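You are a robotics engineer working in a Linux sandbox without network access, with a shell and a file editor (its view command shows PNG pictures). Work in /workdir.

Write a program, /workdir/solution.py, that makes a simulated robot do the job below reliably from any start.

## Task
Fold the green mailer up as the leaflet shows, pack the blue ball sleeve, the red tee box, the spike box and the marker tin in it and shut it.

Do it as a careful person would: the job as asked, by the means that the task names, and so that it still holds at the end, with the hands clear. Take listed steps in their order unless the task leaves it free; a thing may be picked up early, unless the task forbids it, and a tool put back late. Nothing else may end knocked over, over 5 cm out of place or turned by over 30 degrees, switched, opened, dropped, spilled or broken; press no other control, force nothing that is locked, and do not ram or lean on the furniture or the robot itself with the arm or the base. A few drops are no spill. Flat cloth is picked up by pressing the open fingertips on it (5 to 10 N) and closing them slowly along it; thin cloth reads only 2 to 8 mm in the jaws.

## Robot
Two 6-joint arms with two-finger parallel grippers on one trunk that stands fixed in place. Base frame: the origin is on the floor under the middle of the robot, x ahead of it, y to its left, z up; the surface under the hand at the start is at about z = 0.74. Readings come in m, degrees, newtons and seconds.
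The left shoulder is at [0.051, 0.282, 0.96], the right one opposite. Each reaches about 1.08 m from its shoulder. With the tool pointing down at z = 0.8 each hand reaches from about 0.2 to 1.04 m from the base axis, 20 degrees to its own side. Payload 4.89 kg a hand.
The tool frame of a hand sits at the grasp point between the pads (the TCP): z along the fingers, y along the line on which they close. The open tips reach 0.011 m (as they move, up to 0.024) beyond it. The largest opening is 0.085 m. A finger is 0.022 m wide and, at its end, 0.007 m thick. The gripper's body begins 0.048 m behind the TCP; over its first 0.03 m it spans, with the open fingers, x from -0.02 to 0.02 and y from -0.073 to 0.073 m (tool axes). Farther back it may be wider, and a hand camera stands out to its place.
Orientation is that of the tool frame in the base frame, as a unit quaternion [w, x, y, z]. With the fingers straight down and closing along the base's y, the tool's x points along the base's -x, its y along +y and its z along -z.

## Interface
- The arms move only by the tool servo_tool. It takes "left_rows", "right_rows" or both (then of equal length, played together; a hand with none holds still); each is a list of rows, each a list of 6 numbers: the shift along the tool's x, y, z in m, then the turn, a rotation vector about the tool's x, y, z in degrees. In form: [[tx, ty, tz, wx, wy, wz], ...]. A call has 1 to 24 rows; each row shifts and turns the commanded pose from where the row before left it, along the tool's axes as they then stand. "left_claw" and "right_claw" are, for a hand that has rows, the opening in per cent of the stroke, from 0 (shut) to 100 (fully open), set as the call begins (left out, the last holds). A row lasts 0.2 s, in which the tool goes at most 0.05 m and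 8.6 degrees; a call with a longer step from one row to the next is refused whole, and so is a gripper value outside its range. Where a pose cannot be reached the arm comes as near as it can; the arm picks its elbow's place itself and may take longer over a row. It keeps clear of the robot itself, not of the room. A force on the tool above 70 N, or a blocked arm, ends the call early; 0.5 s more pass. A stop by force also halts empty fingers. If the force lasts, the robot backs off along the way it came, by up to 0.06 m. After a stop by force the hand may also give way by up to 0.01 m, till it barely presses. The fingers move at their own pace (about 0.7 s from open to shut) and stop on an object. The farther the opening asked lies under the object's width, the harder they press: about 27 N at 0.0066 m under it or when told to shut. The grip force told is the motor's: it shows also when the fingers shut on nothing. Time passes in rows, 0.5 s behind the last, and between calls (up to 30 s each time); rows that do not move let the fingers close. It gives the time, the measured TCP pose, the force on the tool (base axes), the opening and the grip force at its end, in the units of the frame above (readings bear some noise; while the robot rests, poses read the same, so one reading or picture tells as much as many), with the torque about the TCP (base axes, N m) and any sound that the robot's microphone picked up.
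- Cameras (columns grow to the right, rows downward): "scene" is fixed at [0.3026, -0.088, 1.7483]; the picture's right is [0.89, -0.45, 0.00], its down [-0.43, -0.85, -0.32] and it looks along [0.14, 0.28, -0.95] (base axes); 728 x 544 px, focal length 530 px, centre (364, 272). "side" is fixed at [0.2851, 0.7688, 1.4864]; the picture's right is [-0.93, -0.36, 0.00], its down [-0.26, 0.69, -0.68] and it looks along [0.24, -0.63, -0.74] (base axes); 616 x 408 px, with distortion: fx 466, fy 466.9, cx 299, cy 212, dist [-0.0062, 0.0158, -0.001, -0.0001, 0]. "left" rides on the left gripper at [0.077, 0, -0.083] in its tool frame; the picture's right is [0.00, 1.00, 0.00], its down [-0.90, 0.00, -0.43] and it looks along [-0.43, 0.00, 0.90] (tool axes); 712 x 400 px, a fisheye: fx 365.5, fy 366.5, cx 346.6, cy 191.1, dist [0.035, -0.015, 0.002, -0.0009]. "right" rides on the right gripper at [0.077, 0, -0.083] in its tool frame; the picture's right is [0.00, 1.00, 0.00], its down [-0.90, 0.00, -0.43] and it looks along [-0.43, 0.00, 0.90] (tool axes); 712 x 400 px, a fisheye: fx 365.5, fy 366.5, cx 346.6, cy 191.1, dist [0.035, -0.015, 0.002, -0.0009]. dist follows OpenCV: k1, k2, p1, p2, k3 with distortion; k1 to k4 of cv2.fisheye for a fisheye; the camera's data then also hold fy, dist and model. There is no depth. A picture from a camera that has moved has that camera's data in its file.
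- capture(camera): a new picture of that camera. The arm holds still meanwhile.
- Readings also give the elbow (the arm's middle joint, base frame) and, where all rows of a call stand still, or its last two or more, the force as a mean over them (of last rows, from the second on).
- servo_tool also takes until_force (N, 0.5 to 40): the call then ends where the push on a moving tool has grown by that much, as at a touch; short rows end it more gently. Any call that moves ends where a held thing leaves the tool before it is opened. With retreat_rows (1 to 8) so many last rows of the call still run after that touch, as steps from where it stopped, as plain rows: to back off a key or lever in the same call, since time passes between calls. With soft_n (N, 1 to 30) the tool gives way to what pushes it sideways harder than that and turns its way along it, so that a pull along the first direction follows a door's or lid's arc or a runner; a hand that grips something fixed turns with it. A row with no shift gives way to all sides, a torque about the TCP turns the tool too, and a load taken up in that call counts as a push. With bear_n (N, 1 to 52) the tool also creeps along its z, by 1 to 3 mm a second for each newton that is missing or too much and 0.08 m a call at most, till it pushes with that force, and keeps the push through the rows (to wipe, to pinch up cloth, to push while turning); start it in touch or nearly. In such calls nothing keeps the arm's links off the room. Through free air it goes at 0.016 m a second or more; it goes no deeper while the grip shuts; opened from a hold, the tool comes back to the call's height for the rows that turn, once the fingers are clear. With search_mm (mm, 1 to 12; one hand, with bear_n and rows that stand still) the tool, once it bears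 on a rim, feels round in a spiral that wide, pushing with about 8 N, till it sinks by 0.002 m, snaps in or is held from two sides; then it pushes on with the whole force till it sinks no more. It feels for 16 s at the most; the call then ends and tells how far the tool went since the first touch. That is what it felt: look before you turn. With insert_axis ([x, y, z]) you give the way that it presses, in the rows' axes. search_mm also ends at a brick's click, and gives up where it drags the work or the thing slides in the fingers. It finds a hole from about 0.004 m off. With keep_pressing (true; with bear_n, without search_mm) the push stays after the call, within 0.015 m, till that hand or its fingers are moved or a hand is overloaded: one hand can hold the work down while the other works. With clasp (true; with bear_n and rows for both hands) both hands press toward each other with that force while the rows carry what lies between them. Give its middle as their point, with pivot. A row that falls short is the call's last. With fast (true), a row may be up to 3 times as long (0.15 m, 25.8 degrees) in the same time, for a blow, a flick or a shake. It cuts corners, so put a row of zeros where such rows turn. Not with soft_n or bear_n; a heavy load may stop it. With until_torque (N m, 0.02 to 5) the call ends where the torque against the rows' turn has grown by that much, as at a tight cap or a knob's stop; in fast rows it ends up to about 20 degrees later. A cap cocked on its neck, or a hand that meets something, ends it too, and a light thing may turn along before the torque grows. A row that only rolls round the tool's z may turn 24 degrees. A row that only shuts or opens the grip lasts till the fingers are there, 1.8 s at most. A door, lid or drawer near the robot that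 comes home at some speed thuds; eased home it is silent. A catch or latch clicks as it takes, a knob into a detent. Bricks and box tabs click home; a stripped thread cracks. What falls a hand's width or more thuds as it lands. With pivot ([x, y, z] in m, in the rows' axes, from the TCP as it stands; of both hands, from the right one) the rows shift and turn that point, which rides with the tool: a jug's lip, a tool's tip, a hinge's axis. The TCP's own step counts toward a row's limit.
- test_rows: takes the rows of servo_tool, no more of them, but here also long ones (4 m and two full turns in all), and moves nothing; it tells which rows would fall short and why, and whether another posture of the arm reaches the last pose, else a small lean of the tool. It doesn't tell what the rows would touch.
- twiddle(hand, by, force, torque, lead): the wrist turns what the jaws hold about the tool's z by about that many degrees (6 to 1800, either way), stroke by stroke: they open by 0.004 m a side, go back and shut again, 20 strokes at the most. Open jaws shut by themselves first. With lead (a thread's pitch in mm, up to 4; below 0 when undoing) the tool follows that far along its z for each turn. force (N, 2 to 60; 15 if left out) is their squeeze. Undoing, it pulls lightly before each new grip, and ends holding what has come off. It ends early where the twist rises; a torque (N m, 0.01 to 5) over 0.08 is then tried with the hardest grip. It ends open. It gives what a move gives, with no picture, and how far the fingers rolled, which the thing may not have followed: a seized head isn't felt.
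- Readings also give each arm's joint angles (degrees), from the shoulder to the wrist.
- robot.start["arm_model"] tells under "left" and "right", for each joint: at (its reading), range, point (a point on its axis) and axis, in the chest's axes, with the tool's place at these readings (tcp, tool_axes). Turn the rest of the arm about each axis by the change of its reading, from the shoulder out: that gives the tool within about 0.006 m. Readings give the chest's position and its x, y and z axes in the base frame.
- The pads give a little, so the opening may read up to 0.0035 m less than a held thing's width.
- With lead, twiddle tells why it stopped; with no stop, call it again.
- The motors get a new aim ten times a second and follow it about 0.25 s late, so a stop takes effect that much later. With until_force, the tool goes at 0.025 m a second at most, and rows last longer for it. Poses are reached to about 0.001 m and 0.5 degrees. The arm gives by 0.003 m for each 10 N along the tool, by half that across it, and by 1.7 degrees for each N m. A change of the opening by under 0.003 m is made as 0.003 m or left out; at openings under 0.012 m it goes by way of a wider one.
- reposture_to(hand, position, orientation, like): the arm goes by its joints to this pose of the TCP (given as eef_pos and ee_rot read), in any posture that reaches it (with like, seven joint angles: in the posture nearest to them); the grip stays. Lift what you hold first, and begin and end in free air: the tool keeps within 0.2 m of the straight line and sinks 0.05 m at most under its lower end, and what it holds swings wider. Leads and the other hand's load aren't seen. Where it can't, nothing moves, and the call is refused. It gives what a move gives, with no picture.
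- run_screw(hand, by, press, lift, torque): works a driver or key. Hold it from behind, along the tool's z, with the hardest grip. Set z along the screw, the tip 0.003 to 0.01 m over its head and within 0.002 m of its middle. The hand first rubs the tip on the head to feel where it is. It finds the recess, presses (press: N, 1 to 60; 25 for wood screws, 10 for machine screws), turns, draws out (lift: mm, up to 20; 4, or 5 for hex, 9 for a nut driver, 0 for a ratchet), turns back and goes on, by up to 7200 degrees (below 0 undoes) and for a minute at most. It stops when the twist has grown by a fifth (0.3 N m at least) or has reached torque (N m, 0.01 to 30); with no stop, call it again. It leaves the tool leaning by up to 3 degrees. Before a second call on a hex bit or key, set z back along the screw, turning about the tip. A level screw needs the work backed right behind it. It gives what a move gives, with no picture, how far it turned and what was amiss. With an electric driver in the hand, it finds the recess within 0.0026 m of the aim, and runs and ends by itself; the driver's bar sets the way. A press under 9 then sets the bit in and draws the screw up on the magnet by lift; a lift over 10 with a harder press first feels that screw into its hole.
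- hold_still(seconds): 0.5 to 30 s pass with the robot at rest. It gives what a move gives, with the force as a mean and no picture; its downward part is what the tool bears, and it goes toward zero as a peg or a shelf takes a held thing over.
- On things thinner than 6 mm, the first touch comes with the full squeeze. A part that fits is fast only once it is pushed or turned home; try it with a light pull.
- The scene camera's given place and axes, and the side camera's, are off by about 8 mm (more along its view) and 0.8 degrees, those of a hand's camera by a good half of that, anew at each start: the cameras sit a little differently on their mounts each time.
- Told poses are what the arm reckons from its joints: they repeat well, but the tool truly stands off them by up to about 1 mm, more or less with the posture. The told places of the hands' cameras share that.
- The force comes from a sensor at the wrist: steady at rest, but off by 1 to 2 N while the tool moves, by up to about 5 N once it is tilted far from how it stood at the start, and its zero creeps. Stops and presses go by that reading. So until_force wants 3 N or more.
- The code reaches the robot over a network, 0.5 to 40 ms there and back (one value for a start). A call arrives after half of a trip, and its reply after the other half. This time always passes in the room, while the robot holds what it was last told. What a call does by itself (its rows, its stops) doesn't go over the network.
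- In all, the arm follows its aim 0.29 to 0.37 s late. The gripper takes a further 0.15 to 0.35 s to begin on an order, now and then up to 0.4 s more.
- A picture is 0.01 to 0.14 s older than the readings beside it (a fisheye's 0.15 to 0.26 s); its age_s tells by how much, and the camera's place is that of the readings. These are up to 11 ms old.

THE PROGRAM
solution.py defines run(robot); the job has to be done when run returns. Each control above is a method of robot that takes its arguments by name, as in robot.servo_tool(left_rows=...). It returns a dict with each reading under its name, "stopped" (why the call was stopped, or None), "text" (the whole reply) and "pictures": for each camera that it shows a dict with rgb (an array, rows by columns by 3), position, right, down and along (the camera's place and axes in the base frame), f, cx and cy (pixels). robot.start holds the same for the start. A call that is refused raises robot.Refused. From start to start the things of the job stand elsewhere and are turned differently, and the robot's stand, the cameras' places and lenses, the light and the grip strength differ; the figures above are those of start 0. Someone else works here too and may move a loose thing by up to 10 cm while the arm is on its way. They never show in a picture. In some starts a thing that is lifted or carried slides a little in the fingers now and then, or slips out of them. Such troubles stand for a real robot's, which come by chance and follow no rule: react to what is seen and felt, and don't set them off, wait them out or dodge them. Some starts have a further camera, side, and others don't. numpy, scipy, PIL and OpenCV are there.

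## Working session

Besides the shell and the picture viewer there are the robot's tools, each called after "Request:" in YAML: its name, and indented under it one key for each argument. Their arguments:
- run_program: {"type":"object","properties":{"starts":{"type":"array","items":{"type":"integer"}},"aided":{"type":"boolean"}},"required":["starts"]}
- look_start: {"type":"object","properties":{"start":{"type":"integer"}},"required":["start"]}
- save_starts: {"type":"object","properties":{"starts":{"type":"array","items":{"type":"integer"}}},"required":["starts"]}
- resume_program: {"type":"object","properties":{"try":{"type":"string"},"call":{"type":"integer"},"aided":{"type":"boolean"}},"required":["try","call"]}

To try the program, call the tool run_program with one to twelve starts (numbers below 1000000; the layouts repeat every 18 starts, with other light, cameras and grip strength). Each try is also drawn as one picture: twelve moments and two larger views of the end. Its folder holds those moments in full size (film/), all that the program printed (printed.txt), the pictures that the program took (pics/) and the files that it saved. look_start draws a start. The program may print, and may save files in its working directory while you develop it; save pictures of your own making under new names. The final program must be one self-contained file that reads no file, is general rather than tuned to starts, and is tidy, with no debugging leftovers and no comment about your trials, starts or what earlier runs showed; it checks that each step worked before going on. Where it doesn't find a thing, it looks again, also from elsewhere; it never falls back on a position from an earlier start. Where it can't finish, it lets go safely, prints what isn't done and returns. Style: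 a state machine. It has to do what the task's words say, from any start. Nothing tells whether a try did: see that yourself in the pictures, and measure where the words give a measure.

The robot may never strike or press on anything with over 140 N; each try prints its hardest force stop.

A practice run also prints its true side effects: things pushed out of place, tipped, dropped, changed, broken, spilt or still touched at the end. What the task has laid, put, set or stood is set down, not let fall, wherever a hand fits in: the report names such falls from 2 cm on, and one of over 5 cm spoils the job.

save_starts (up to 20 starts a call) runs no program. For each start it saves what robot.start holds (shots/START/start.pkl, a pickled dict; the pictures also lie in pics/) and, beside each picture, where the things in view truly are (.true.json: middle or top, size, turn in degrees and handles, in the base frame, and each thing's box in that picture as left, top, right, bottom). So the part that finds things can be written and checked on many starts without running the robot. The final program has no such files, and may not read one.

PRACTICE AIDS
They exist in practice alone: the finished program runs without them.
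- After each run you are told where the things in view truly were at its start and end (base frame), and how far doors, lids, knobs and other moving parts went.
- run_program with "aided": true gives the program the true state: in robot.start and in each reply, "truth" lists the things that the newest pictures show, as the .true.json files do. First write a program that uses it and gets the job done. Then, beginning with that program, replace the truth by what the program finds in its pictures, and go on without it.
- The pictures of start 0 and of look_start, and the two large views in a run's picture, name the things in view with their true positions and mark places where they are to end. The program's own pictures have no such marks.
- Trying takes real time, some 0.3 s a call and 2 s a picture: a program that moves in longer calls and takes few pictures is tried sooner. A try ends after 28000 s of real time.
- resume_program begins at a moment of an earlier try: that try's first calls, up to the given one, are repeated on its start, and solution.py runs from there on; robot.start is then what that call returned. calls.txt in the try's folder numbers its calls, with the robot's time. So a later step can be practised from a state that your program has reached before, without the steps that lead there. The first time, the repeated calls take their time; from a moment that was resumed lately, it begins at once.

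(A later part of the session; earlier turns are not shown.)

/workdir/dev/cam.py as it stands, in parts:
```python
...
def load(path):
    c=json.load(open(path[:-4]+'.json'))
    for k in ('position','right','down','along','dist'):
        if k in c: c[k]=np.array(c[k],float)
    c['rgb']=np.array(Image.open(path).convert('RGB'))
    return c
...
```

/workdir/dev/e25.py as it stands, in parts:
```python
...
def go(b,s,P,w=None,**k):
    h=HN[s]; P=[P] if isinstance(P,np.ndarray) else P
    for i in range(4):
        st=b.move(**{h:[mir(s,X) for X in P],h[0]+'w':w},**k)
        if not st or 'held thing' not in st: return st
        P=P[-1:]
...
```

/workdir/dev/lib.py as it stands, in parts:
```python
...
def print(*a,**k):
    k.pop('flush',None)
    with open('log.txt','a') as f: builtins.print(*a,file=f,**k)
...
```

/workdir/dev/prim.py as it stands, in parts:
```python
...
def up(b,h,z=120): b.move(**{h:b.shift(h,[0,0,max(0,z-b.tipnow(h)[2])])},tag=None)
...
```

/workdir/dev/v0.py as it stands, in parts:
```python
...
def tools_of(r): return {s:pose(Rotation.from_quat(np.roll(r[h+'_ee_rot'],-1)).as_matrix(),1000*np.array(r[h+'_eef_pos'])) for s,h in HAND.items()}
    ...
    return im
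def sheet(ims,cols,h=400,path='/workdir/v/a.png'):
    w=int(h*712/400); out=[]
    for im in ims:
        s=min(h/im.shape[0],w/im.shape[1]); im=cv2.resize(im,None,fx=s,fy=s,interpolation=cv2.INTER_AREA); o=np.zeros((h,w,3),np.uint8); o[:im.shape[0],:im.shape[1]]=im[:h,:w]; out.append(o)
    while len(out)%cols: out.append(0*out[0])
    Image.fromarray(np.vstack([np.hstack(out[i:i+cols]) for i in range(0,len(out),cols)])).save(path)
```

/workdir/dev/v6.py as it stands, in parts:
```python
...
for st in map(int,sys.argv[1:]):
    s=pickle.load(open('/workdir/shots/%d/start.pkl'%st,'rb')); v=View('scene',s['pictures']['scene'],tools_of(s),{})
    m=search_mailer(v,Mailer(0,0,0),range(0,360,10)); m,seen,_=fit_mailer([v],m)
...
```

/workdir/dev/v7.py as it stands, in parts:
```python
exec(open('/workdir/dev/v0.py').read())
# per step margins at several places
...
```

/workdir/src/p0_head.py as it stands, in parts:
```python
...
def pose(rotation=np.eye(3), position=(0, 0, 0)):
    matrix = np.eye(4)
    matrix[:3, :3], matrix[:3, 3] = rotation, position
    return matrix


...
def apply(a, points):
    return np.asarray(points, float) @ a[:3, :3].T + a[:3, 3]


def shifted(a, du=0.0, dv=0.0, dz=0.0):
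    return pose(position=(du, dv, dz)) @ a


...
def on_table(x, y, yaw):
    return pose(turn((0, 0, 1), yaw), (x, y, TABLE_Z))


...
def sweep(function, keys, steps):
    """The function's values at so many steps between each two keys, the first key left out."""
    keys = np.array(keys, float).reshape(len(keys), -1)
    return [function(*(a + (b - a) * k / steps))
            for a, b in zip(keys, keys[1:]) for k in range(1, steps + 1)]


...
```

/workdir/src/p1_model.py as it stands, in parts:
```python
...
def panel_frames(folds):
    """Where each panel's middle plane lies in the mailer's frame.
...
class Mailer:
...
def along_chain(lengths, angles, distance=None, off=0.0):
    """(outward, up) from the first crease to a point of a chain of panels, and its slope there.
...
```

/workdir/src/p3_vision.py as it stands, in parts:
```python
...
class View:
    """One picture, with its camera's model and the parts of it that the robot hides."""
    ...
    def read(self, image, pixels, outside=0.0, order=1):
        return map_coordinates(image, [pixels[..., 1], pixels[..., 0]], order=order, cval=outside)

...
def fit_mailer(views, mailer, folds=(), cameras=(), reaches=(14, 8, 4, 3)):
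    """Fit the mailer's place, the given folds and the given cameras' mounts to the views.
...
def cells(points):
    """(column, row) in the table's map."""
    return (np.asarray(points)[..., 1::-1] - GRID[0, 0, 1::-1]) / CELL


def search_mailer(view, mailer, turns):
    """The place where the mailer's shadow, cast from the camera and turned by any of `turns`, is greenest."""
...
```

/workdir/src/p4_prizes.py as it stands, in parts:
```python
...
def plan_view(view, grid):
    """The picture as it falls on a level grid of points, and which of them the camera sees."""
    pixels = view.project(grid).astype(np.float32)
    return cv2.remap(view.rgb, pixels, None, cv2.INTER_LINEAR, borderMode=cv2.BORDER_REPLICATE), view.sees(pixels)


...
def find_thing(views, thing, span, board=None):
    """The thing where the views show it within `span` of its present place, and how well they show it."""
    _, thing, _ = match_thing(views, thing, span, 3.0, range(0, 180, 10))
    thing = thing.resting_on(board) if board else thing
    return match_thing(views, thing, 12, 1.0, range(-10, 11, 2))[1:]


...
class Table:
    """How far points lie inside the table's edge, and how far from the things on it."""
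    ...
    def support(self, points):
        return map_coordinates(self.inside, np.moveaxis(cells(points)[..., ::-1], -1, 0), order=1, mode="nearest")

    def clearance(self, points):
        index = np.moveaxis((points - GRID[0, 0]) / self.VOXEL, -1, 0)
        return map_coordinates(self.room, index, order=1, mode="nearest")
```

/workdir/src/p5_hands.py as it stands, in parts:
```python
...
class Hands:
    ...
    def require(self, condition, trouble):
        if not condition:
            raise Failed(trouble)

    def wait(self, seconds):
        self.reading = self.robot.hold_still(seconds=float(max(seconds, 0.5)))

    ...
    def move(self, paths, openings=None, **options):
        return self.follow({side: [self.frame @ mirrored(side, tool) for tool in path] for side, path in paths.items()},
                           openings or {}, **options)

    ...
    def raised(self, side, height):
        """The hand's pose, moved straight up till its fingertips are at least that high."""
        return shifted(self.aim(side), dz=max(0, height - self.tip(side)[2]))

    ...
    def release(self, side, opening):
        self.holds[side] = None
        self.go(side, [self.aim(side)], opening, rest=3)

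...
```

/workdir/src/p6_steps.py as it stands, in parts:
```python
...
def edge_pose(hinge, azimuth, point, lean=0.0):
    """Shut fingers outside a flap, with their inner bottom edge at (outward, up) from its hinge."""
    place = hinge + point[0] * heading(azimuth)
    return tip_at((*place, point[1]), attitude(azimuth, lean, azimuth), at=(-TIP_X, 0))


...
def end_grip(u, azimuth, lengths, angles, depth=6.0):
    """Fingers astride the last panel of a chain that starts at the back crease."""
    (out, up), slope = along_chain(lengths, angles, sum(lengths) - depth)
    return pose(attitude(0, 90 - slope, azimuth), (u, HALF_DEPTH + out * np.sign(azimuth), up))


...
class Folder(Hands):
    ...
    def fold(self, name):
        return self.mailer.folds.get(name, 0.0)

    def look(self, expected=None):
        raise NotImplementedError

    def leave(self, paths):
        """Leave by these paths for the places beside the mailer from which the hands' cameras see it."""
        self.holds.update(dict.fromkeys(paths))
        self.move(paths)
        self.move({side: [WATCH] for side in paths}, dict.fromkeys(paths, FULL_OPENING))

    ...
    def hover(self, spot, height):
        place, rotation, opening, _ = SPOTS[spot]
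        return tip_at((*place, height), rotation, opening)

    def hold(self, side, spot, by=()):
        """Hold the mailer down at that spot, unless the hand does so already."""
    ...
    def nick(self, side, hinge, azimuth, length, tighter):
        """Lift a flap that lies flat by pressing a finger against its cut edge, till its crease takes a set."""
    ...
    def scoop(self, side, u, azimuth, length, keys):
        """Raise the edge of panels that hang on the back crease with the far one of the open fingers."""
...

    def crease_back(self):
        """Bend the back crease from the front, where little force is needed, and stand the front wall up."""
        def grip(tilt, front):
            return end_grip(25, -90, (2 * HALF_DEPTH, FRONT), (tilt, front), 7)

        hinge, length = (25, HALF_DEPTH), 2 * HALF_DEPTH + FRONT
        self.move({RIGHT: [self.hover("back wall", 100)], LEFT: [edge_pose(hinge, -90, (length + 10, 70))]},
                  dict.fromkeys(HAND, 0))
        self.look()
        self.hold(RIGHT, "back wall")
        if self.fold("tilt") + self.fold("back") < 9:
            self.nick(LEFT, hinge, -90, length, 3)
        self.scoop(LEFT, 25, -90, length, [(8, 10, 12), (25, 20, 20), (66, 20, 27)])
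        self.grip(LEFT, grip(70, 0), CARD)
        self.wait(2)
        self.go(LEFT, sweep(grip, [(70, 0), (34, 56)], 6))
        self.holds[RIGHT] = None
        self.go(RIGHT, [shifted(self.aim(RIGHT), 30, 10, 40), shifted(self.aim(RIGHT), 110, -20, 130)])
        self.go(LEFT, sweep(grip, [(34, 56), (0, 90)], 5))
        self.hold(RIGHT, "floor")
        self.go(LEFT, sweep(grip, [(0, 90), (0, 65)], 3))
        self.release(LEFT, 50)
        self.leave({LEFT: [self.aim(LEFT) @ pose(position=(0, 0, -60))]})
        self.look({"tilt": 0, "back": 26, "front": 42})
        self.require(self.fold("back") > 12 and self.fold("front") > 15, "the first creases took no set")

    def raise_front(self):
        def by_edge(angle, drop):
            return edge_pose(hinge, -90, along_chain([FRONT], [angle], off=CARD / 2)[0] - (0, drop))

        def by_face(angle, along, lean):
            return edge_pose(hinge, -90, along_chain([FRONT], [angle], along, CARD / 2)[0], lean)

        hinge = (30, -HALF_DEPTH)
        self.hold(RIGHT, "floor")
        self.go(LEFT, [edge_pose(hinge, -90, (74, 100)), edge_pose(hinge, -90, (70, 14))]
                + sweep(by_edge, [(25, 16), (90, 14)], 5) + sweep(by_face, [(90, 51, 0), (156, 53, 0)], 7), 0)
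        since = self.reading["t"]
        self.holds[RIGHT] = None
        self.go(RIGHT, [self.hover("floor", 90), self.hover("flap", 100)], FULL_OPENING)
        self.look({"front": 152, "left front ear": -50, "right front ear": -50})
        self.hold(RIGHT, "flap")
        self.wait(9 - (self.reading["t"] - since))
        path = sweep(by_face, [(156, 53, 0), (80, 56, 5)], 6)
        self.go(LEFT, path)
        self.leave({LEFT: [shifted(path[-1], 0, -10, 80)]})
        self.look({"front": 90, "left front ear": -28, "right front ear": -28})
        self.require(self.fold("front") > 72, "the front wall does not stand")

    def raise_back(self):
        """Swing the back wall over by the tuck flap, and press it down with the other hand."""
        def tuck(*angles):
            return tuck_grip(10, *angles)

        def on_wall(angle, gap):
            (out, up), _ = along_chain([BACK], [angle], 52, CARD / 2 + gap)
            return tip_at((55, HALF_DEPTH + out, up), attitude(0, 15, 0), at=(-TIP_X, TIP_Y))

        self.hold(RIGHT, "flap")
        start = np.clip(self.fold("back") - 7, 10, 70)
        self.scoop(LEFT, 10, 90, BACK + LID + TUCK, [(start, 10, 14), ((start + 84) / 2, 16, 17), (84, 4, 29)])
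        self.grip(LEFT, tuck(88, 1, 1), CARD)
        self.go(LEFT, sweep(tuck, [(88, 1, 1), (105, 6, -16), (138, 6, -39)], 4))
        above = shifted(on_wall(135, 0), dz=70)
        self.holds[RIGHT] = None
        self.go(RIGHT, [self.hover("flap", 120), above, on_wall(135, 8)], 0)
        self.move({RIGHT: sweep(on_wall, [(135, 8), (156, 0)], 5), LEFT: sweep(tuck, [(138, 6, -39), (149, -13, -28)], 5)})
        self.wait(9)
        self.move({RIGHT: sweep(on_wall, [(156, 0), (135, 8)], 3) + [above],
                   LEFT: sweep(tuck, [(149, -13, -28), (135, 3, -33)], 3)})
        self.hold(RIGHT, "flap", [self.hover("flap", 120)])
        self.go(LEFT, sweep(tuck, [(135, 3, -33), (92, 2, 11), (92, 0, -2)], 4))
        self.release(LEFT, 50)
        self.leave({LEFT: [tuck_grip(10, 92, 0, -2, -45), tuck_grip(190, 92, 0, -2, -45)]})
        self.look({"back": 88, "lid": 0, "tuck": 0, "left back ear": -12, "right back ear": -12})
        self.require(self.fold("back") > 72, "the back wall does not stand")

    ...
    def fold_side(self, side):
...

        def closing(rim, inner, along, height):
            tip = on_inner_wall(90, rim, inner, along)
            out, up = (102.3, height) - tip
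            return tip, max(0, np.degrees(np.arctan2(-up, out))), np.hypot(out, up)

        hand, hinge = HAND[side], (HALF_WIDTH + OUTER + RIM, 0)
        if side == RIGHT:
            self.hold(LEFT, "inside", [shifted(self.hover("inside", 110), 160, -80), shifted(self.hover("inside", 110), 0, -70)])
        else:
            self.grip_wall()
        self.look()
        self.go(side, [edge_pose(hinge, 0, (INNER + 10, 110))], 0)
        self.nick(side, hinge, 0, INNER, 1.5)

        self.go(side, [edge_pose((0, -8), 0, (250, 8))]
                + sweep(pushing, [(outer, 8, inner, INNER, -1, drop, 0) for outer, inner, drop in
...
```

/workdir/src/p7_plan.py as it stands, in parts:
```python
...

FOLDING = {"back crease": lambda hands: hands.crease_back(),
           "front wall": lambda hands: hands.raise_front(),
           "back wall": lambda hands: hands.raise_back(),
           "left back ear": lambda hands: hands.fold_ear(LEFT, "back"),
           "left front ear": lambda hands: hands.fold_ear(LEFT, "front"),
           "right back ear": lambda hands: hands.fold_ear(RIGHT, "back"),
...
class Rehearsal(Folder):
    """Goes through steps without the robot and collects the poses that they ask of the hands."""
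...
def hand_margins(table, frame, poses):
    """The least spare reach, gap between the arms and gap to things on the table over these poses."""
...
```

```bash
cd /workdir; cat dev/e25.py | head -150; python - <<'EOF'
import json
for st in range(18):
    t=json.load(open('/workdir/shots/%d/pics/000_scene.true.json'%st)) if __import__('os').path.exists('/workdir/shots/%d/pics/000_scene.true.json'%st) else None
    if st==0: print(json.dumps(t)[:1500])
EOF
ls shots/0 shots/0/pics
```

```text
SM=np.diag([-1.,1,1,1]); SY=np.diag([1.,-1,1,1])
def mir(s,X): return X if s>0 else SM@X@SY
HN={1:'right',-1:'left'}
def go(b,s,P,w=None,**k):
    h=HN[s]; P=[P] if isinstance(P,np.ndarray) else P
    for i in range(4):
        st=b.move(**{h:[mir(s,X) for X in P],h[0]+'w':w},**k)
        if not st or 'held thing' not in st: return st
        P=P[-1:]
def hold(b,s,p,R,w,N):
    h=HN[s]; z=3+low(R,w)
    go(b,s,[tip([p[0],p[1],60],R,w=w),tip([p[0],p[1],z+4],R,w=w)],w,step=49,tag=None)
    f0=b.force(h)[2]; d=N/4.
    for k in range(3):
        go(b,s,tip([p[0],p[1],z-d],R,w=w),step=4,hold=1,tag='press')
        n=b.force(h)[2]-f0
        if n>N-2.5: break
        d+=(N-n)/3.2
def FPose(B,th,s=58,u=15,dr=0):
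    q=np.array([0,1.5])+(113+dr)*d2(B)+s*d2(th)
    return T(ori(0,90-th,-90),[u,56.5-q[0],q[1]])
def crease(b,s,N,top,M2,more):
    h=HN[s]; u=15; L=178
    P=lambda q,l=-3:plane_pose((u,56.5),-90,np.array(q,float),l,True)
    RH=ori(0,22,40)
    b.move(**{h:mir(s,P([L+9,60])),HN[-s]:mir(-s,tip([20,94,80],RH)),'lw':0,'rw':0},step=49,tag='go')
    hold(b,-s,[20,94],RH,0,18)
    go(b,s,[P([L+9,4]),P([L+7,-0.4])],step=49,tag=None)
    r=L-1.5; f0=b.force(h)
    go(b,s,P([r,-0.4]),step=5,tag='edge')
    for j in range(4):
        n=-(b.force(h)-f0)[1]
        if n>N-2: break
        r-=min(3,(N-n)/3.5); go(b,s,P([r,-0.4]),tag='edge+')
    n=-(b.force(h)-f0)[1]; e=r+n/3.5-L
    f=lambda a:P(np.array([e,1.5])+(L-n/3.5-more*min(a/40,1))*d2(a)+1.9*d2(a-90))
    for a0,a1 in ((0,12),(12,20),(20,30),(30,52)): go(b,s,keys(f,[(a0,),(a1,)],int((a1-a0)/2.5)),tag='l%d'%a1)
    q=np.array([0,1.5])+(L+10)*d2(46)
    go(b,s,[P(q),P([L+15,q[1]])],tag='free'); b.cap('scene')
    w=64
    def OP(a,lean,under):
        R=ori(0,lean,-90); q=np.array([0,1.5])+L*d2(a)+1.5*d2(a-90)
        X=tip([u,56.5-q[0],q[1]],R,at=(0,w/2),w=w); return X@T(p=[0,0,under])
    A=OP(8,10,12); pre=A.copy(); pre[1,3]-=12; hi=pre.copy(); hi[2,3]+=90
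    go(b,s,[hi,pre],w,step=49,tag='by'); 
    go(b,s,keys(OP,[(8,10,12),(25,20,20),(top-4,90-top,27)],5),tag='raise')
    go(b,s,FPose(top,top),0,hold=4,tag='pinch'); b.wait(2)
    go(b,s,keys(FPose,[(top,top),(34,90)],6),tag='down1')
    X=b.shift(HN[-s],[-s*40,10,40]); b.move(**{HN[-s]:[X,mir(-s,tip([220,60,200],ori(0,15,0)))]},step=49,tag='holder off')
    go(b,s,keys(FPose,[(34,90),(0,90)],5),tag='flat'); b.cap('scene')
    if M2 is not None:
        X=b.cur(h); b.move(**{HN[-s]:inv(b.M)@T(ori(180),[450,-s*-330,1100])},step=49,tag=None)
        b.move(**{h:inv(b.M)@M2@X},step=25,turn=5,tag='slide'); b.M=M2; b.log('slid',[])
    go(b,s,keys(FPose,[(0,90),(0,70)],3),tag='ease')
    b.move(**{h[0]+'w':50},hold=3,tag='open'); up(b,h,130); b.last={}; b.cap('scene'); b.sync()

def front(b):
    H=(30,-56.5); RH=ori(0,32,15)
    b.move(left=mir(-1,plane_pose(H,-90,[74,110],0,True)),right=tip([40,18,120],RH),lw=0,rw=0,step=49,tag=None)
    hold(b,1,[30,18],RH,0,17)
    def FP(a,s,lean): return plane_pose(H,-90,chain_pt([65],[a],s)[0],lean,True)
    def FE(a,drop): return plane_pose(H,-90,chain_pt([65],[a],65)[0]-[0,drop],0,True)
    go(b,-1,[plane_pose(H,-90,[70,14],0,True)]+keys(FE,[(25,16),(90,14)],5)+keys(FP,[(90,51,0),(160,53,0)],7),hold=0,tag='F'); b.wait(9)
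    go(b,-1,keys(FP,[(160,53,0),(80,56,5)],6),tag='back')
    b.move(left=b.shift('left',[0,-10,80]),right=b.shift('right',[60,-10,110]),step=49); b.last={}; b.cap('scene','side'); b.sync()
def cage(b,M2,f):
    N=lambda s,g,z:mir(s,tip([149+11+g,s*f*(57.5+7+g),z],ori(0)))
    b.move(left=[N(-1,7,80),N(-1,7,6),N(-1,7,.4),N(-1,1.2,.4)],right=[N(1,7,80),N(1,7,6),N(1,7,.4),N(1,1.2,.4)],lw=0,rw=0,step=49,tag='cage')
    D=[inv(b.M)@lerp(b.M,M2,k/10) for k in range(1,11)]
    b.move(left=[d@N(-1,1.2,.4) for d in D],right=[d@N(1,1.2,.4) for d in D],step=20,turn=3,tag='slide'); b.M=M2; b.log('slid',[])
    b.move(left=[N(-1,7,.4),N(-1,7,80)],right=[N(1,7,.4),N(1,7,80)],step=49,tag=None); b.cap('scene'); b.sync()
def run(robot):
    b=Bot(robot); b.strict=True; st=start_no()
    N,top,more,M2={4:(8,70,5,(450,230,-100)),10:(8,64,8,(600,200,-100)),15:(8,70,3,(450,230,-105))}[st]
    cage(b,T(Rz(M2[2]),[M2[0],M2[1],740]),-1)
    crease(b,-1,N,top,None,more); front(b)
{"time_s": 0.0, "things": [{"name": "green mailer", "centre": [0.405, 0.245, 0.741], "size": [0.201, 0.113, 0.003], "yaw": -118.0, "tilt": 0, "foot_top_z": [0.74, 0.743], "box": [304, 220, 365, 316]}, {"name": "blue ball sleeve", "centre": [0.54, -0.038, 0.772], "size": [0.135, 0.046, 0.046], "yaw": -6.0, "tilt": 0, "foot_top_z": [0.749, 0.795], "box": [428, 333, 509, 386]}, {"name": "green mailer inside", "top": [0.408, 0.243, 0.743], "size": [0.157, 0.086], "yaw": -118.0}, {"name": "red tee box", "centre": [0.531, -0.115, 0.76], "size": [0.082, 0.04, 0.022], "yaw": -6.0, "tilt": 0, "foot_top_z": [0.749, 0.771], "box": [458, 382, 510, 420]}, {"name": "spike box", "centre": [0.478, -0.187, 0.762], "size": [0.056, 0.04, 0.026], "yaw": -6.0, "tilt": 0, "foot_top_z": [0.749, 0.775], "box": [459, 435, 496, 469]}, {"name":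 "marker tin", "centre": [0.568, -0.197, 0.759], "size": [0.048, 0.048, 0.02], "yaw": -6.0, "tilt": 0, "foot_top_z": [0.749, 0.769]}, {"name": "prize goods board", "centre": [0.531, -0.115, 0.744], "size": [0.16, 0.22, 0.009], "yaw": -6.0, "tilt": 0, "foot_top_z": [0.74, 0.749], "box": [419, 332, 533, 477]}, {"name": "green mailer right lid wing", "centre": [0.509, 0.06, 0.741], "handles": [[0.507, 0.033, 0.741]], "moves": "turns", "axis": [-0.89, 0.47, 0.0], "pivot": [0.519, 0.083, 0.741], "now": 0.0, "shut_open": [90.0, 0.0], "box": [399, 311, 450, 341]}, {"name": "green mailer left lid wing", "centre": [0.616, 0.263, 0.741], "handles": [[0.637, 0.28, 0.741]], 
shots/0:
pics
start.pkl

shots/0/pics:
000_left.json
000_left.png
000_left.true.json
000_right.json
000_right.png
000_right.true.json
000_scene.json
000_scene.png
000_scene.true.json
000_side.json
000_side.png
000_side.true.json
```

```bash
cd /workdir; python - <<'EOF'
s=open('src/p6_steps.py').read()
a=s.index('    def crease_back(self):'); b=s.index('    def raise_back(self):')
new='''    def crease_back(self):
        """Bend the back crease from the front, where little force is needed, and stand the front wall up."""
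        def grip(tilt, front):
            return end_grip(25, -90, (2 * HALF_DEPTH, FRONT), (tilt, front), 7)

        hinge, length = (25, HALF_DEPTH), 2 * HALF_DEPTH + FRONT
        self.move({LEFT: [self.hover("back wall", 100)], RIGHT: [edge_pose(hinge, -90, (length + 10, 70))]},
                  dict.fromkeys(HAND, 0))
        self.look()
        self.hold(LEFT, "back wall")
        if self.fold("tilt") + self.fold("back") < 9:
            self.nick(RIGHT, hinge, -90, length, 3)
        self.scoop(RIGHT, 25, -90, length, [(8, 10, 12), (25, 20, 20), (66, 20, 27)])
        self.grip(RIGHT, grip(70, 0), CARD)
        self.wait(2)
        self.go(RIGHT, sweep(grip, [(70, 0), (34, 56)], 6))
        self.holds[LEFT] = None
        self.go(LEFT, [shifted(self.aim(LEFT), 30, 10, 40), shifted(self.aim(LEFT), 110, -20, 130)])
        self.go(RIGHT, sweep(grip, [(34, 56), (0, 90)], 5))
        self.hold(LEFT, "floor")
        self.go(RIGHT, sweep(grip, [(0, 90), (0, 65)], 3))
        self.release(RIGHT, 50)
        self.leave({RIGHT: [self.aim(RIGHT) @ pose(position=(0, 0, -60))]})
        self.look({"tilt": 0, "back": 26, "front": 42})
        self.require(self.fold("back") > 12 and self.fold("front") > 15, "the first creases took no set")

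    def raise_front(self):
        def by_edge(angle, drop):
            return edge_pose(hinge, -90, along_chain([FRONT], [angle], off=CARD / 2)[0] - (0, drop))

        def by_face(angle, along, lean):
            return edge_pose(hinge, -90, along_chain([FRONT], [angle], along, CARD / 2)[0], lean)

        hinge = (30, -HALF_DEPTH)
        self.hold(LEFT, "floor")
        self.go(RIGHT, [edge_pose(hinge, -90, (74, 100)), edge_pose(hinge, -90, (70, 14))]
                + sweep(by_edge, [(25, 16), (90, 14)], 5) + sweep(by_face, [(90, 51, 0), (156, 53, 0)], 7), 0)
        since = self.reading["t"]
        self.holds[LEFT] = None
        self.go(LEFT, [self.hover("floor", 90), self.hover("flap", 100)], FULL_OPENING)
        self.look({"front": 152, "left front ear": -50, "right front ear": -50})
        self.hold(LEFT, "flap")
        self.wait(9 - (self.reading["t"] - since))
        path = sweep(by_face, [(156, 53, 0), (80, 56, 5)], 6)
        self.go(RIGHT, path)
        self.leave({RIGHT: [shifted(path[-1], 0, -10, 80)]})
        self.look({"front": 90, "left front ear": -28, "right front ear": -28})
        self.require(self.fold("front") > 72, "the front wall does not stand")

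'''
s=s[:a]+new+s[b:]
s=s.replace('''        self.hold(RIGHT, "flap")
        start = np.clip''','''        self.hold(RIGHT, "flap")
        if self.holds[LEFT]:
            self.leave({LEFT: [self.raised(LEFT, 100)]})
        start = np.clip''')
s=s.replace('(149, -13, -28)','(149, -24, -30)').replace('(92, 2, 11)','(92, 8, 12)')
s=s.replace('shifted(self.hover("inside", 110), 160, -80), shifted(self.hover("inside", 110), 0, -70)','shifted(self.hover("inside", 110), 160, -45), shifted(self.hover("inside", 110), 0, -35)')
open('src/p6_steps.py','w').write(s)
EOF
python dev/v7.py
```

```text
back crease      |  108  178   -2[28, 4] |   67  151  -44[29, 6] |   79  125  -62[29, 4] |  155  217   55[ 7, 0] |  140  125   25[23, 4]
front wall       |  121  190   37[31,32] |   96  170   -5[27, 4] |  110  125  -29[31,32] |  175  227   52[ 0, 0] |  171  133   52[ 0, 0]
back wall        |    8  242   85[ 0, 3] |  -26  179   85[ 0, 3] |  -47  125   85[ 0, 3] |  107  242   85[ 0, 3] |   16  183   85[ 0, 3]
left back ear    |   50  314  217[ 0, 0] |   67  255  206[29, 4] |   25  204  217[ 0, 0] |  115  300  217[ 0, 0] |  140  296  217[ 0, 0]
left front ear   |   16  314  230[23,23] |   67  255  208[31, 2] |   -6  204  217[23,23] |   80  300  238[ 0, 0] |  140  296  238[ 0, 0]
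right back ear   |  108  247  169[29, 4] |   67  172   90[29, 4] |   79  125  112[29, 4] |  155  238  217[ 0, 0] |  140  212  207[ 8, 2]
right front ear  |  121  247  175[31, 1] |   96  179   82[29, 4] |  110  125  111[31, 1] |  175  236  238[ 0, 0] |  171  217  234[ 8, 0]
square walls     |  108  154   72[28, 5] |   67  168   17[27, 4] |   79  125   20[28, 5] |  155  162  139[ 7, 0] |  140   95  124[ 7, 0]
right wall       |   34  156   24[ 4, 3] |   67  129   23[ 6, 2] |   11   83   24[ 4, 3] |   90  193   24[ 4, 3] |  140  100   24[ 4, 3]
left wall        |   86  231   16[ 4, 4] |   67  179   16[ 4, 4] |   67  125   16[ 4, 4] |  145  242   16[ 4, 4] |  140  173   16[ 4, 4]
open             |   60  231   42[ 1, 3] |   67  179   42[ 1, 3] |   31  125   42[ 1, 3] |  123  242   42[ 1, 3] |  140  173   42[ 1, 3]
ball sleeve      |  108  142  135[28, 8] |   67  154  112[28, 5] |   79  125  102[31, 0] |  155  178  169[ 0, 5] |  140   87  169[ 0, 5]
spike box        |  108  138   86[31,32] |   67  141   55[31,32] |   79  198   35[31,32] |  155  177  155[ 0, 5] |  140   84  155[ 0, 5]
marker tin       |  108  138   94[31,32] |   67  143   58[31,32] |   79  199   43[31,32] |  155  177  156[ 0, 1] |  140   84  156[ 0, 1]
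tee box          |  108  119  109[31,32] |   67  120   77[31,32] |   79  177   52[31,32] |  155  160  136[ 0, 1] |  140   66  136[ 0, 1]
right wing       |   67  119  -28[ 0, 2] |   42  122  -28[ 0, 2] |   41  125  -28[ 0, 2] |  128  142  -28[ 0, 2] |  138   66  -28[ 0, 2]
left wing        |   60  231  108[ 0, 0] |   67  179   78[26, 4] |   46  125  108[ 0, 0] |  121  230  108[ 0, 0] |   49  174  108[ 0, 0]
shut lid         |   36  247  170[ 1, 0] |    1  179  168[ 8, 0] |  -18  125  170[ 1, 0] |  135  242  170[ 1, 0] |  140  309  170[ 1, 0]
seat lid         |   86  247  171[ 1, 0] |   67  179  158[ 8, 0] |   55  125  171[ 1, 0] |  154  242  171[ 1, 0] |  140  309  171[ 1, 0]
back wall 24 49 8 [ 10.   -96.15 163.78] wrist [  10.   -158.78  397.53] x [ 1. -0.  0.]
left front ear 5 16 16 [117.44 -97.75  53.13] wrist [159.46 -97.75 291.45] x [ 0.7  -0.71 -0.12]
```

```bash
cd /workdir; cat > dev/tabs.py <<'EOF'
exec(open('/workdir/dev/v0.py').read())
def table_of(st):
    s=pickle.load(open('/workdir/shots/%d/start.pkl'%st,'rb')); v=View('scene',s['pictures']['scene'],tools_of(s),{})
    m=search_mailer(v,Mailer(0,0,0),range(0,360,10)); m,seen,_=fit_mailer([v],m)
    tr={t['name']:t for t in json.load(open('/workdir/shots/%d/pics/000_scene.true.json'%st))['things']}
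    P=[]
    for p,n in ((SLEEVE,'blue ball sleeve'),(TEES,'red tee box'),(SPIKES,'spike box'),(TIN,'marker tin')):
        if n in tr: P.append(replace(p,x=tr[n]['centre'][0]*1000,y=tr[n]['centre'][1]*1000,yaw=tr[n]['yaw'],base=9))
    n='prize goods board'; b=replace(BOARD,x=tr[n]['centre'][0]*1000,y=tr[n]['centre'][1]*1000,yaw=tr[n]['yaw']+90)
    return v,m,P,b,Table(v,m,P+[b])
EOF
cat > dev/v8.py <<'EOF'
exec(open('/workdir/dev/tabs.py').read())
ims=[]
for st in range(18):
    v,m,P,b,T=table_of(st)
    g=np.stack(np.meshgrid(np.arange(150,1150,2.),np.arange(-450,700,2.),TABLE_Z,indexing='ij'),-1)[:,:,0]
    im=np.clip(plan_view(v,g)[0],0,255).astype(np.uint8); im[~plan_view(v,g)[1]]//=3
    h=map_coordinates(T.heights,np.moveaxis(cells(g)[...,::-1],-1,0),order=0)
    e=cv2.morphologyEx((h>0).astype(np.uint8),cv2.MORPH_GRADIENT,np.ones((2,2))); im[e>0]=(255,0,0)
    for x in range(200,1150,100): im[(x-150)//2,::4]=(0,0,255)
    for y in range(-400,700,100): im[::4,(y+450)//2]=(0,0,255) if y else (255,0,255)
    im=np.ascontiguousarray(im[::-1,::-1]); cv2.putText(im,str(st),(5,25),0,.9,(255,255,0),2); ims.append(cv2.resize(im,None,fx=.62,fy=.62,interpolation=cv2.INTER_AREA))
while len(ims)%5: ims.append(0*ims[0])
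Image.fromarray(np.vstack([np.hstack(ims[i:i+5]) for i in range(0,len(ims),5)])).save('/workdir/v/a.png')
EOF
python dev/v8.py
```

```text
Traceback (most recent call last):
  File "/workdir/dev/v8.py", line 4, in <module>
    v,m,P,b,T=table_of(st)
              ~~~~~~~~^^^^
  File "<string>", line 9, in table_of
KeyError: 'prize goods board'
```

View /workdir/v/a.png

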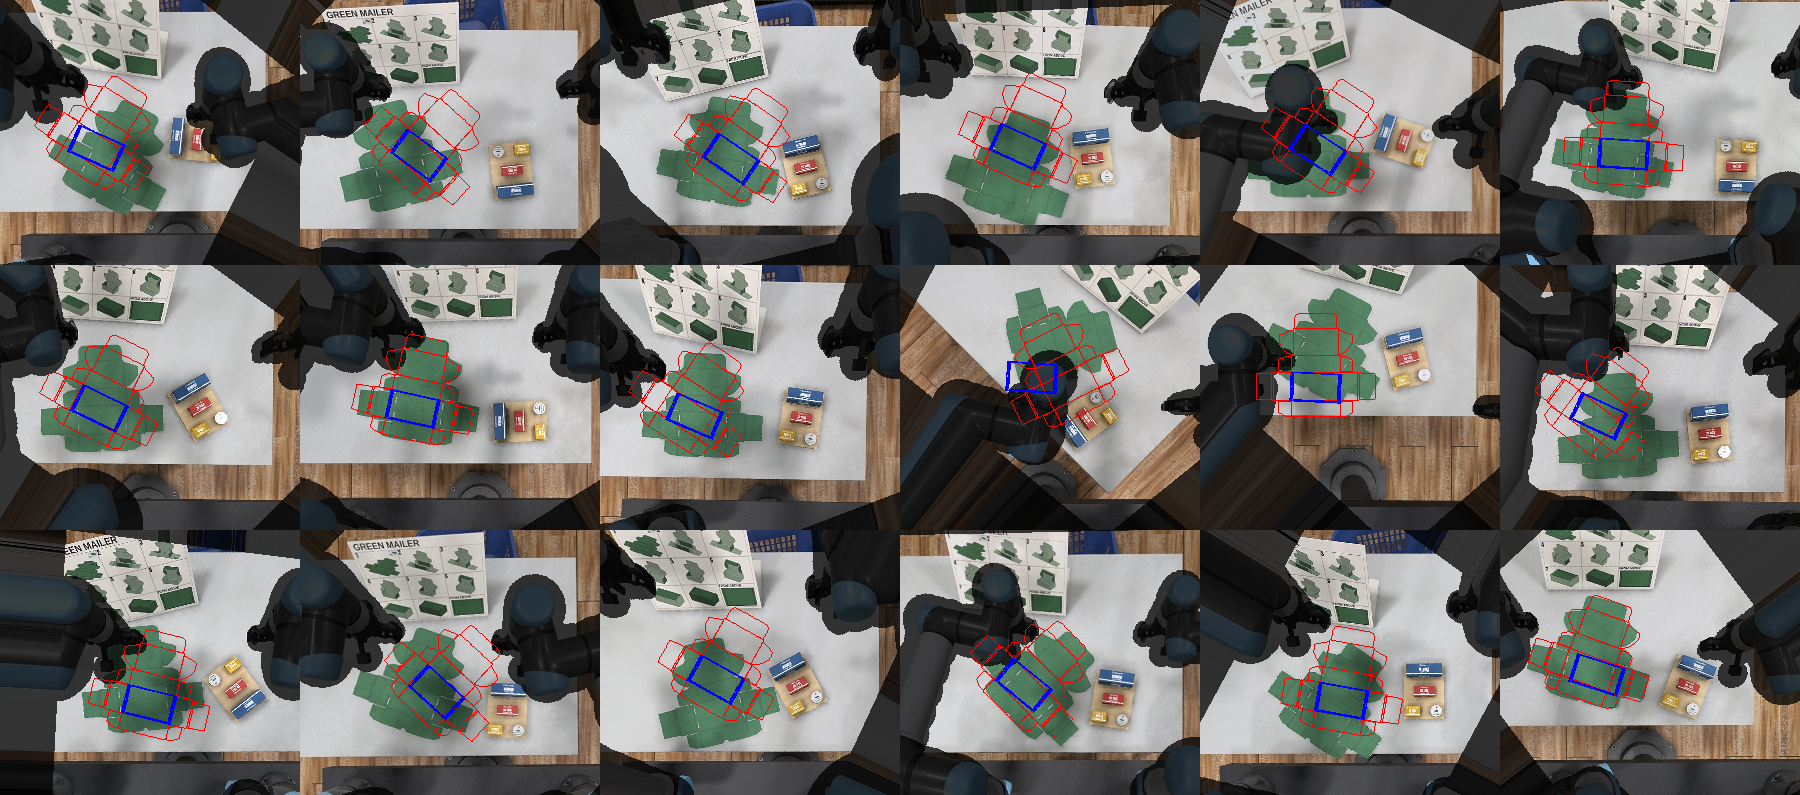

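```bash
cd /workdir; python - <<'EOF'
s=open('dev/tabs.py').read()
s=s.replace("tr={t['name']:t for t in json.load(open('/workdir/shots/%d/pics/000_scene.true.json'%st))['things']}","tr={t['name']:t for f in glob.glob('/workdir/shots/%d/pics/*.true.json'%st) for t in json.load(open(f))['things']}")
s=s.replace("n='prize goods board'; b=replace(BOARD,x=tr[n]['centre'][0]*1000,y=tr[n]['centre'][1]*1000,yaw=tr[n]['yaw']+90)","n='prize goods board'; b=replace(BOARD,x=tr[n]['centre'][0]*1000,y=tr[n]['centre'][1]*1000,yaw=tr[n]['yaw']+(90 if tr[n]['size'][0]<.2 else 0)) if n in tr else find_thing([v],replace(BOARD,x=np.mean([p.x for p in P]),y=np.mean([p.y for p in P])),120)[0]")
open('dev/tabs.py','w').write(s)
EOF
python dev/v8.py
```

```text
(no output)
```

View /workdir/v/a.png

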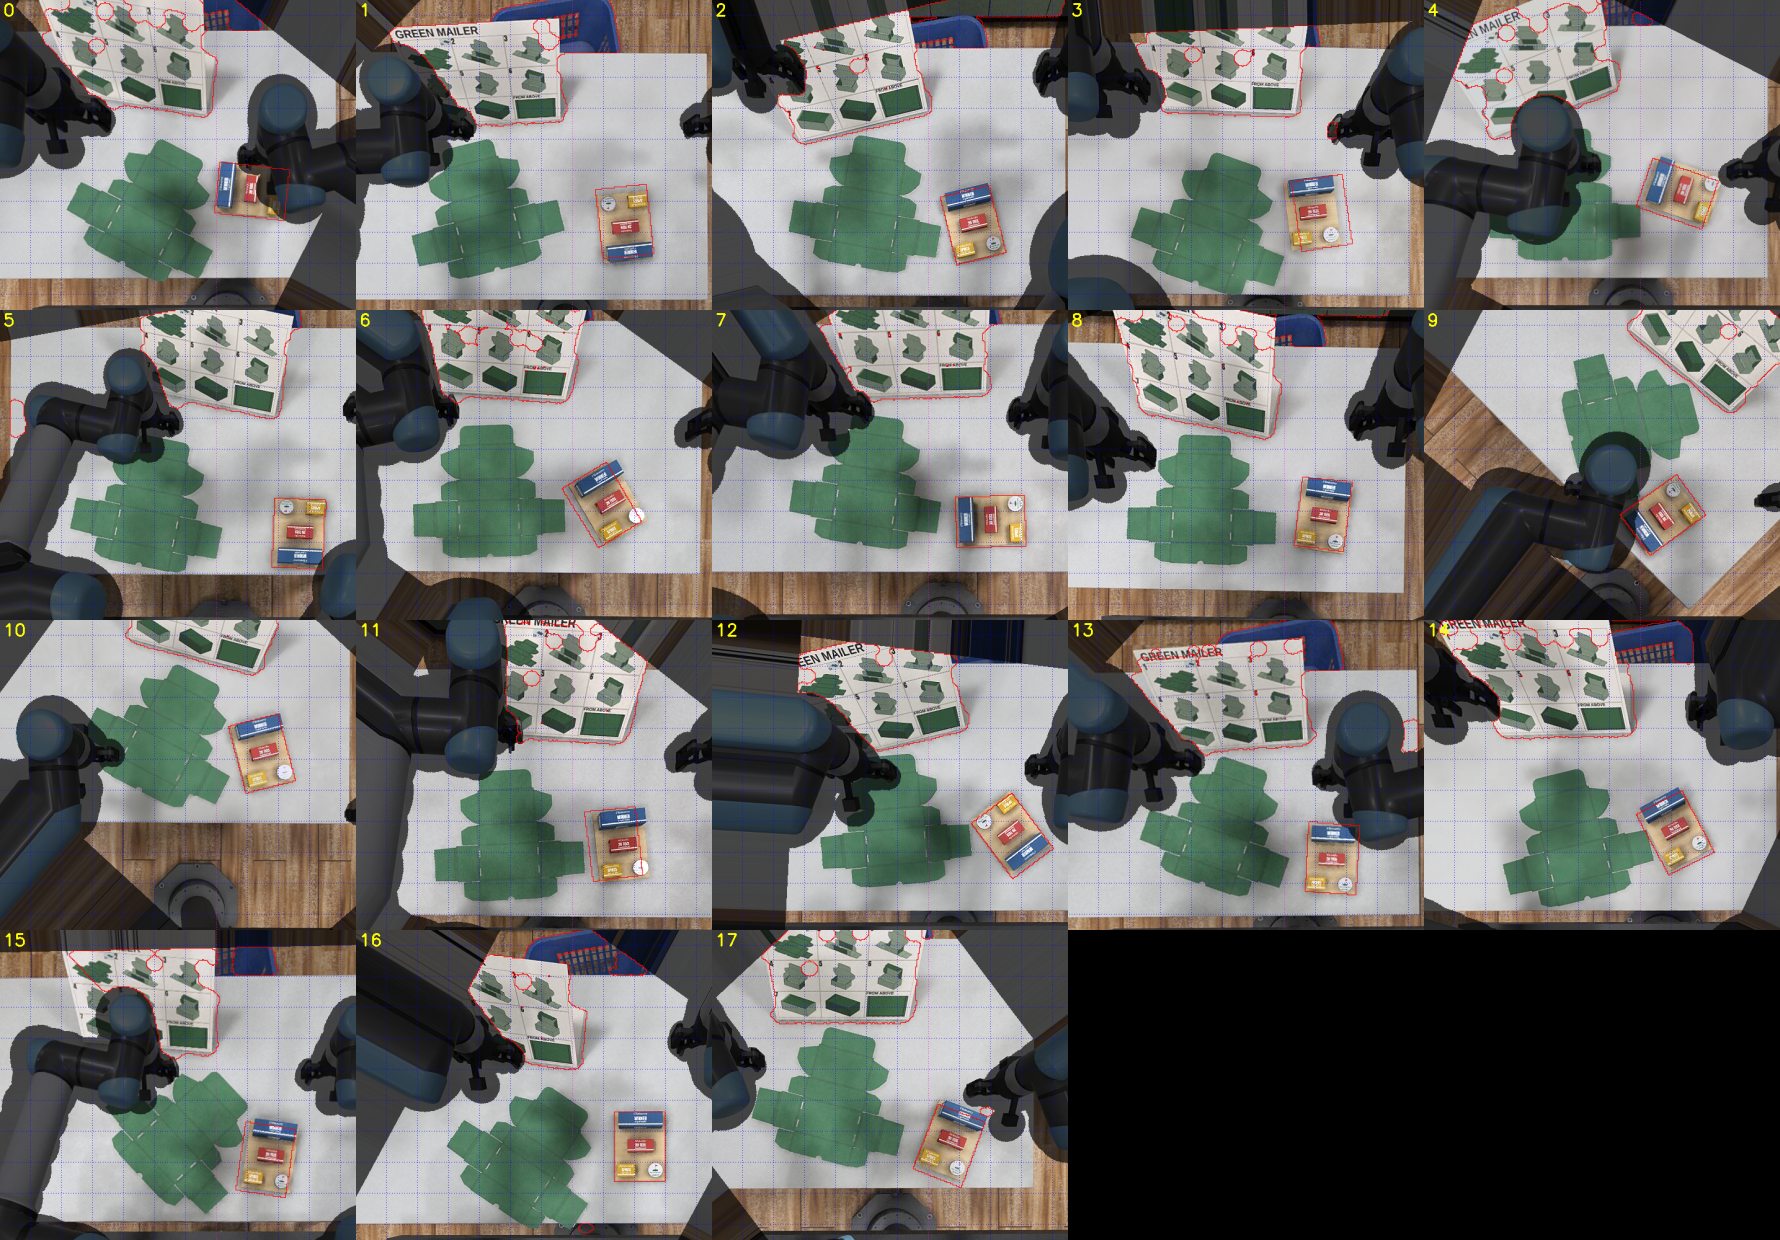

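```bash
cd /workdir; python - <<'EOF'
s=open('src/p6_steps.py').read()
a=s.index('    def crease_back(self):'); b=s.index('    def raise_back(self):')
t=s[a:b].replace('LEFT','-side').replace('RIGHT','side').replace('crease_back(self)','crease_back(self, side)').replace('raise_front(self)','raise_front(self, side)')
t=t.replace('''        self.go(side, sweep(grip, [(0, 90), (0, 65)], 3))
        self.release(side, 50)
        self.leave({side: [self.aim(side) @ pose(position=(0, 0, -60))]})
''','''        self.release(side, 64)
        self.leave({side: [shifted(self.aim(side), dv=-22), shifted(self.aim(side), 0, -22, 70)]})
''')
s=s[:a]+t+s[b:]
s=s.replace('(149, -24, -30)','(149, -26, -33)')
open('src/p6_steps.py','w').write(s)
s=open('src/p7_plan.py').read()
s=s.replace('crease_back()','crease_back(LEFT)').replace('raise_front()','raise_front(LEFT)')
open('src/p7_plan.py','w').write(s)
EOF
cat > dev/v9.py <<'EOF'
exec(open('/workdir/dev/tabs.py').read())
F=list(FOLDING.values())
AL=Rehearsal(F[:3],{}); AR=Rehearsal([lambda h:h.crease_back(RIGHT),lambda h:h.raise_front(RIGHT),F[2]],{}); B=Rehearsal(F[3:],AL.mailer.folds); ALL=Rehearsal(F,{})
def marg(T,m,W,folds,p):
    fr=on_table(*p); card=np.vstack([apply(f,EDGES[n][0][::3]) for n,f in panel_frames(folds).items()])
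    feet=[(u,v,0) for u,v,_ in card[card[:,2]<10] if abs(u)<215 and abs(v)<125]
    return np.array([*hand_margins(T,fr,W.poses),T.clearance(apply(fr,card)).min(),T.support(apply(fr,feet)).min()])
def best(T,m,W,folds):
    f=lambda p:-(marg(T,m,W,folds,p)+[0,15,0,0,10]).min()+.03*np.hypot(p[0]-m.x,p[1]-m.y)
    S=sorted([(m.x+x,m.y+y,a) for x in range(-120,121,60) for y in range(-120,121,60) for a in (-130,-110,-90,-70)],key=f)
    r=min((minimize(f,s,method='Nelder-Mead',options=dict(initial_simplex=np.array(s)+np.vstack([np.zeros(3),np.diag([25,25,8])]),maxfev=100)) for s in S[:2]),key=lambda r:r.fun)
    return '(%3.0f %3.0f %4.0f) %s'%(*r.x,' '.join('%3.0f'%min(x,99) for x in marg(T,m,W,folds,r.x)))
for st in map(int,sys.argv[1:]):
    v,m,P,b,T=table_of(st)
    print('%2d (%.0f %.0f %4.0f) all'%(st,m.x,m.y,m.yaw),best(T,m,ALL,{}),'|AL',best(T,m,AL,{}),'|AR',best(T,m,AR,{}),'|B',best(T,m,B,AL.mailer.folds),flush=True)
EOF
python dev/v9.py 0 1 2 3 4 5 6 7 8 > /tmp/a.txt & python dev/v9.py 9 10 11 12 13 14 15 16 17 >/tmp/b.txt; wait; cat /tmp/a.txt /tmp/b.txt
```

```text
 0 (406 247 -118) all (461 253 -122)  26  11  26  30  65 |AL (480 300 -129)  47  52  66  47  74 |AR (486 339  -61)  65  52  86  65  86 |B (404 251 -112)  56  16  31  96  44
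 1 (397 271  -76) all (445 215 -126)  28  13  28  31  98 |AL (450 236 -139)  44  52  44  60  83 |AR (455 312  -64)  44  52  87  44  99 |B (398 271 -105)  32  16  68  99  99
 2 (410 205 -100) all (415 206 -137)  14   4  14  14  37 |AL (442 240 -141)  39  52  51  39  57 |AR (401 209  -87)  22  31  22  22  82 |B (410 230 -117)  75  16  31  74  79
 3 (351 245 -109) all (466 257 -120)  28  13  30  28  99 |AL (469 264 -133)  48  52  57  48  99 |AR (479 360  -58)  55  52  99  56  75 |B (413 263 -114)  66  16  31  78  96
 4 (433 241  -89) all (449 248 -125)  19   9  19  19  18 |AL (467 225 -113)  37  52  37  37  27 |AR (441 205 -105)  28  12  27  27  48 |B (414 261 -116)  67  16  32  99  26
 5 (444 226 -102) all (452 224  -93)  32  16  99  94  34 |AL (477 195  -95)  67  52  75  67  61 |AR (485 211  -82)  91  52  99  67  57 |B (444 226  -90)  32  16  99  99  53
 6 (477 272  -88) all (479 277 -114)  32  16  31  46  21 |AL (511 285 -116)  63  52  68  61  51 |AR (513 349  -63)  58  52  78  58  48 |B (477 272 -115)  76  16  33  82  47
 7 (514 204  -98) all (514 204  -70)  38  16  35  53  61 |AL (519 312 -117)  67  52  73  67  57 |AR (518 210  -66)  68  52  76  67  59 |B (514 204  -70)  38  16  35  53  91
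 8 (452 267  -92) all (454 263 -126)  21   6  21  22  43 |AL (455 273 -137)  38  52  48  38  28 |AR (462 321  -63)  47  52  54  47  56 |B (456 269  -86)  32  16  32  66  99
 9 (763 110 -166) all (648  46  -70) -11  16 -11   0 -21 |AL (663  49  -65)  -6  39  -6   0 -16 |AR (694  64  -55)   5  26   5  44  -5 |B (725 141 -103)  29  16  30  29  21
10 (710 194 -117) all (618 215  -90)  13  16  20  52   3 |AL (682 364 -136)  15  52  99  99   5 |AR (670 230  -60)  20  52  20  53  10 |B (679 219 -110)  32  16  31  60  68
11 (370 204  -87) all (487 271  -77)  32  16  32  33  52 |AL (491 295  -87)  38  52  37  45  27 |AR (473 279  -68)  63  52  63  63  53 |B (394 248 -108)  35  16  31  67  88
12 (418 104  -85) all (418 104 -114)  33  16  32  40  52 |AL (392  94 -105)  49  52  49  53  39 |AR (379 136  -91)  57  52  59  57  47 |B (418 104 -114)  33  16  32  81  53
13 (410 226 -109) all (431 204 -129)  21  11  21  36  69 |AL (436 221 -143)  41  52  41  48  50 |AR (473 362  -57)  50  52  78  50  40 |B (423 235  -97)  32  16  31  71  99
14 (367 200  -76) all (462 251 -119)  25  15  25  26  90 |AL (469 295 -132)  43  52  71  43  84 |AR (444 209 -112)  24   5  20  20  80 |B (427 294 -111)  67  16  39  99  96
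15 (439 162 -137) all (455 218 -129)  38   9  24  25  57 |AL (446 211 -141)  49  52  65  49  49 |AR (453 257  -72)  58  52  64  58  48 |B (441 224  -94)  40  16  31  62  66
16 (358 177 -124) all (483 298  -90)  28  16  28  29  47 |AL (483 301  -82)  33  52  33  41  52 |AR (474 282  -69)  67  52  88  67  88 |B (383 180 -109)  32  16  32  59  94
17 (530 324 -105) all (521 322  -94)  31  16  39  32  83 |AL (519 347 -122)  51  52  51  50  40 |AR (498 327  -76)  51  38  54  52  42 |B (530 324  -90)  37  16  34  73  99
```

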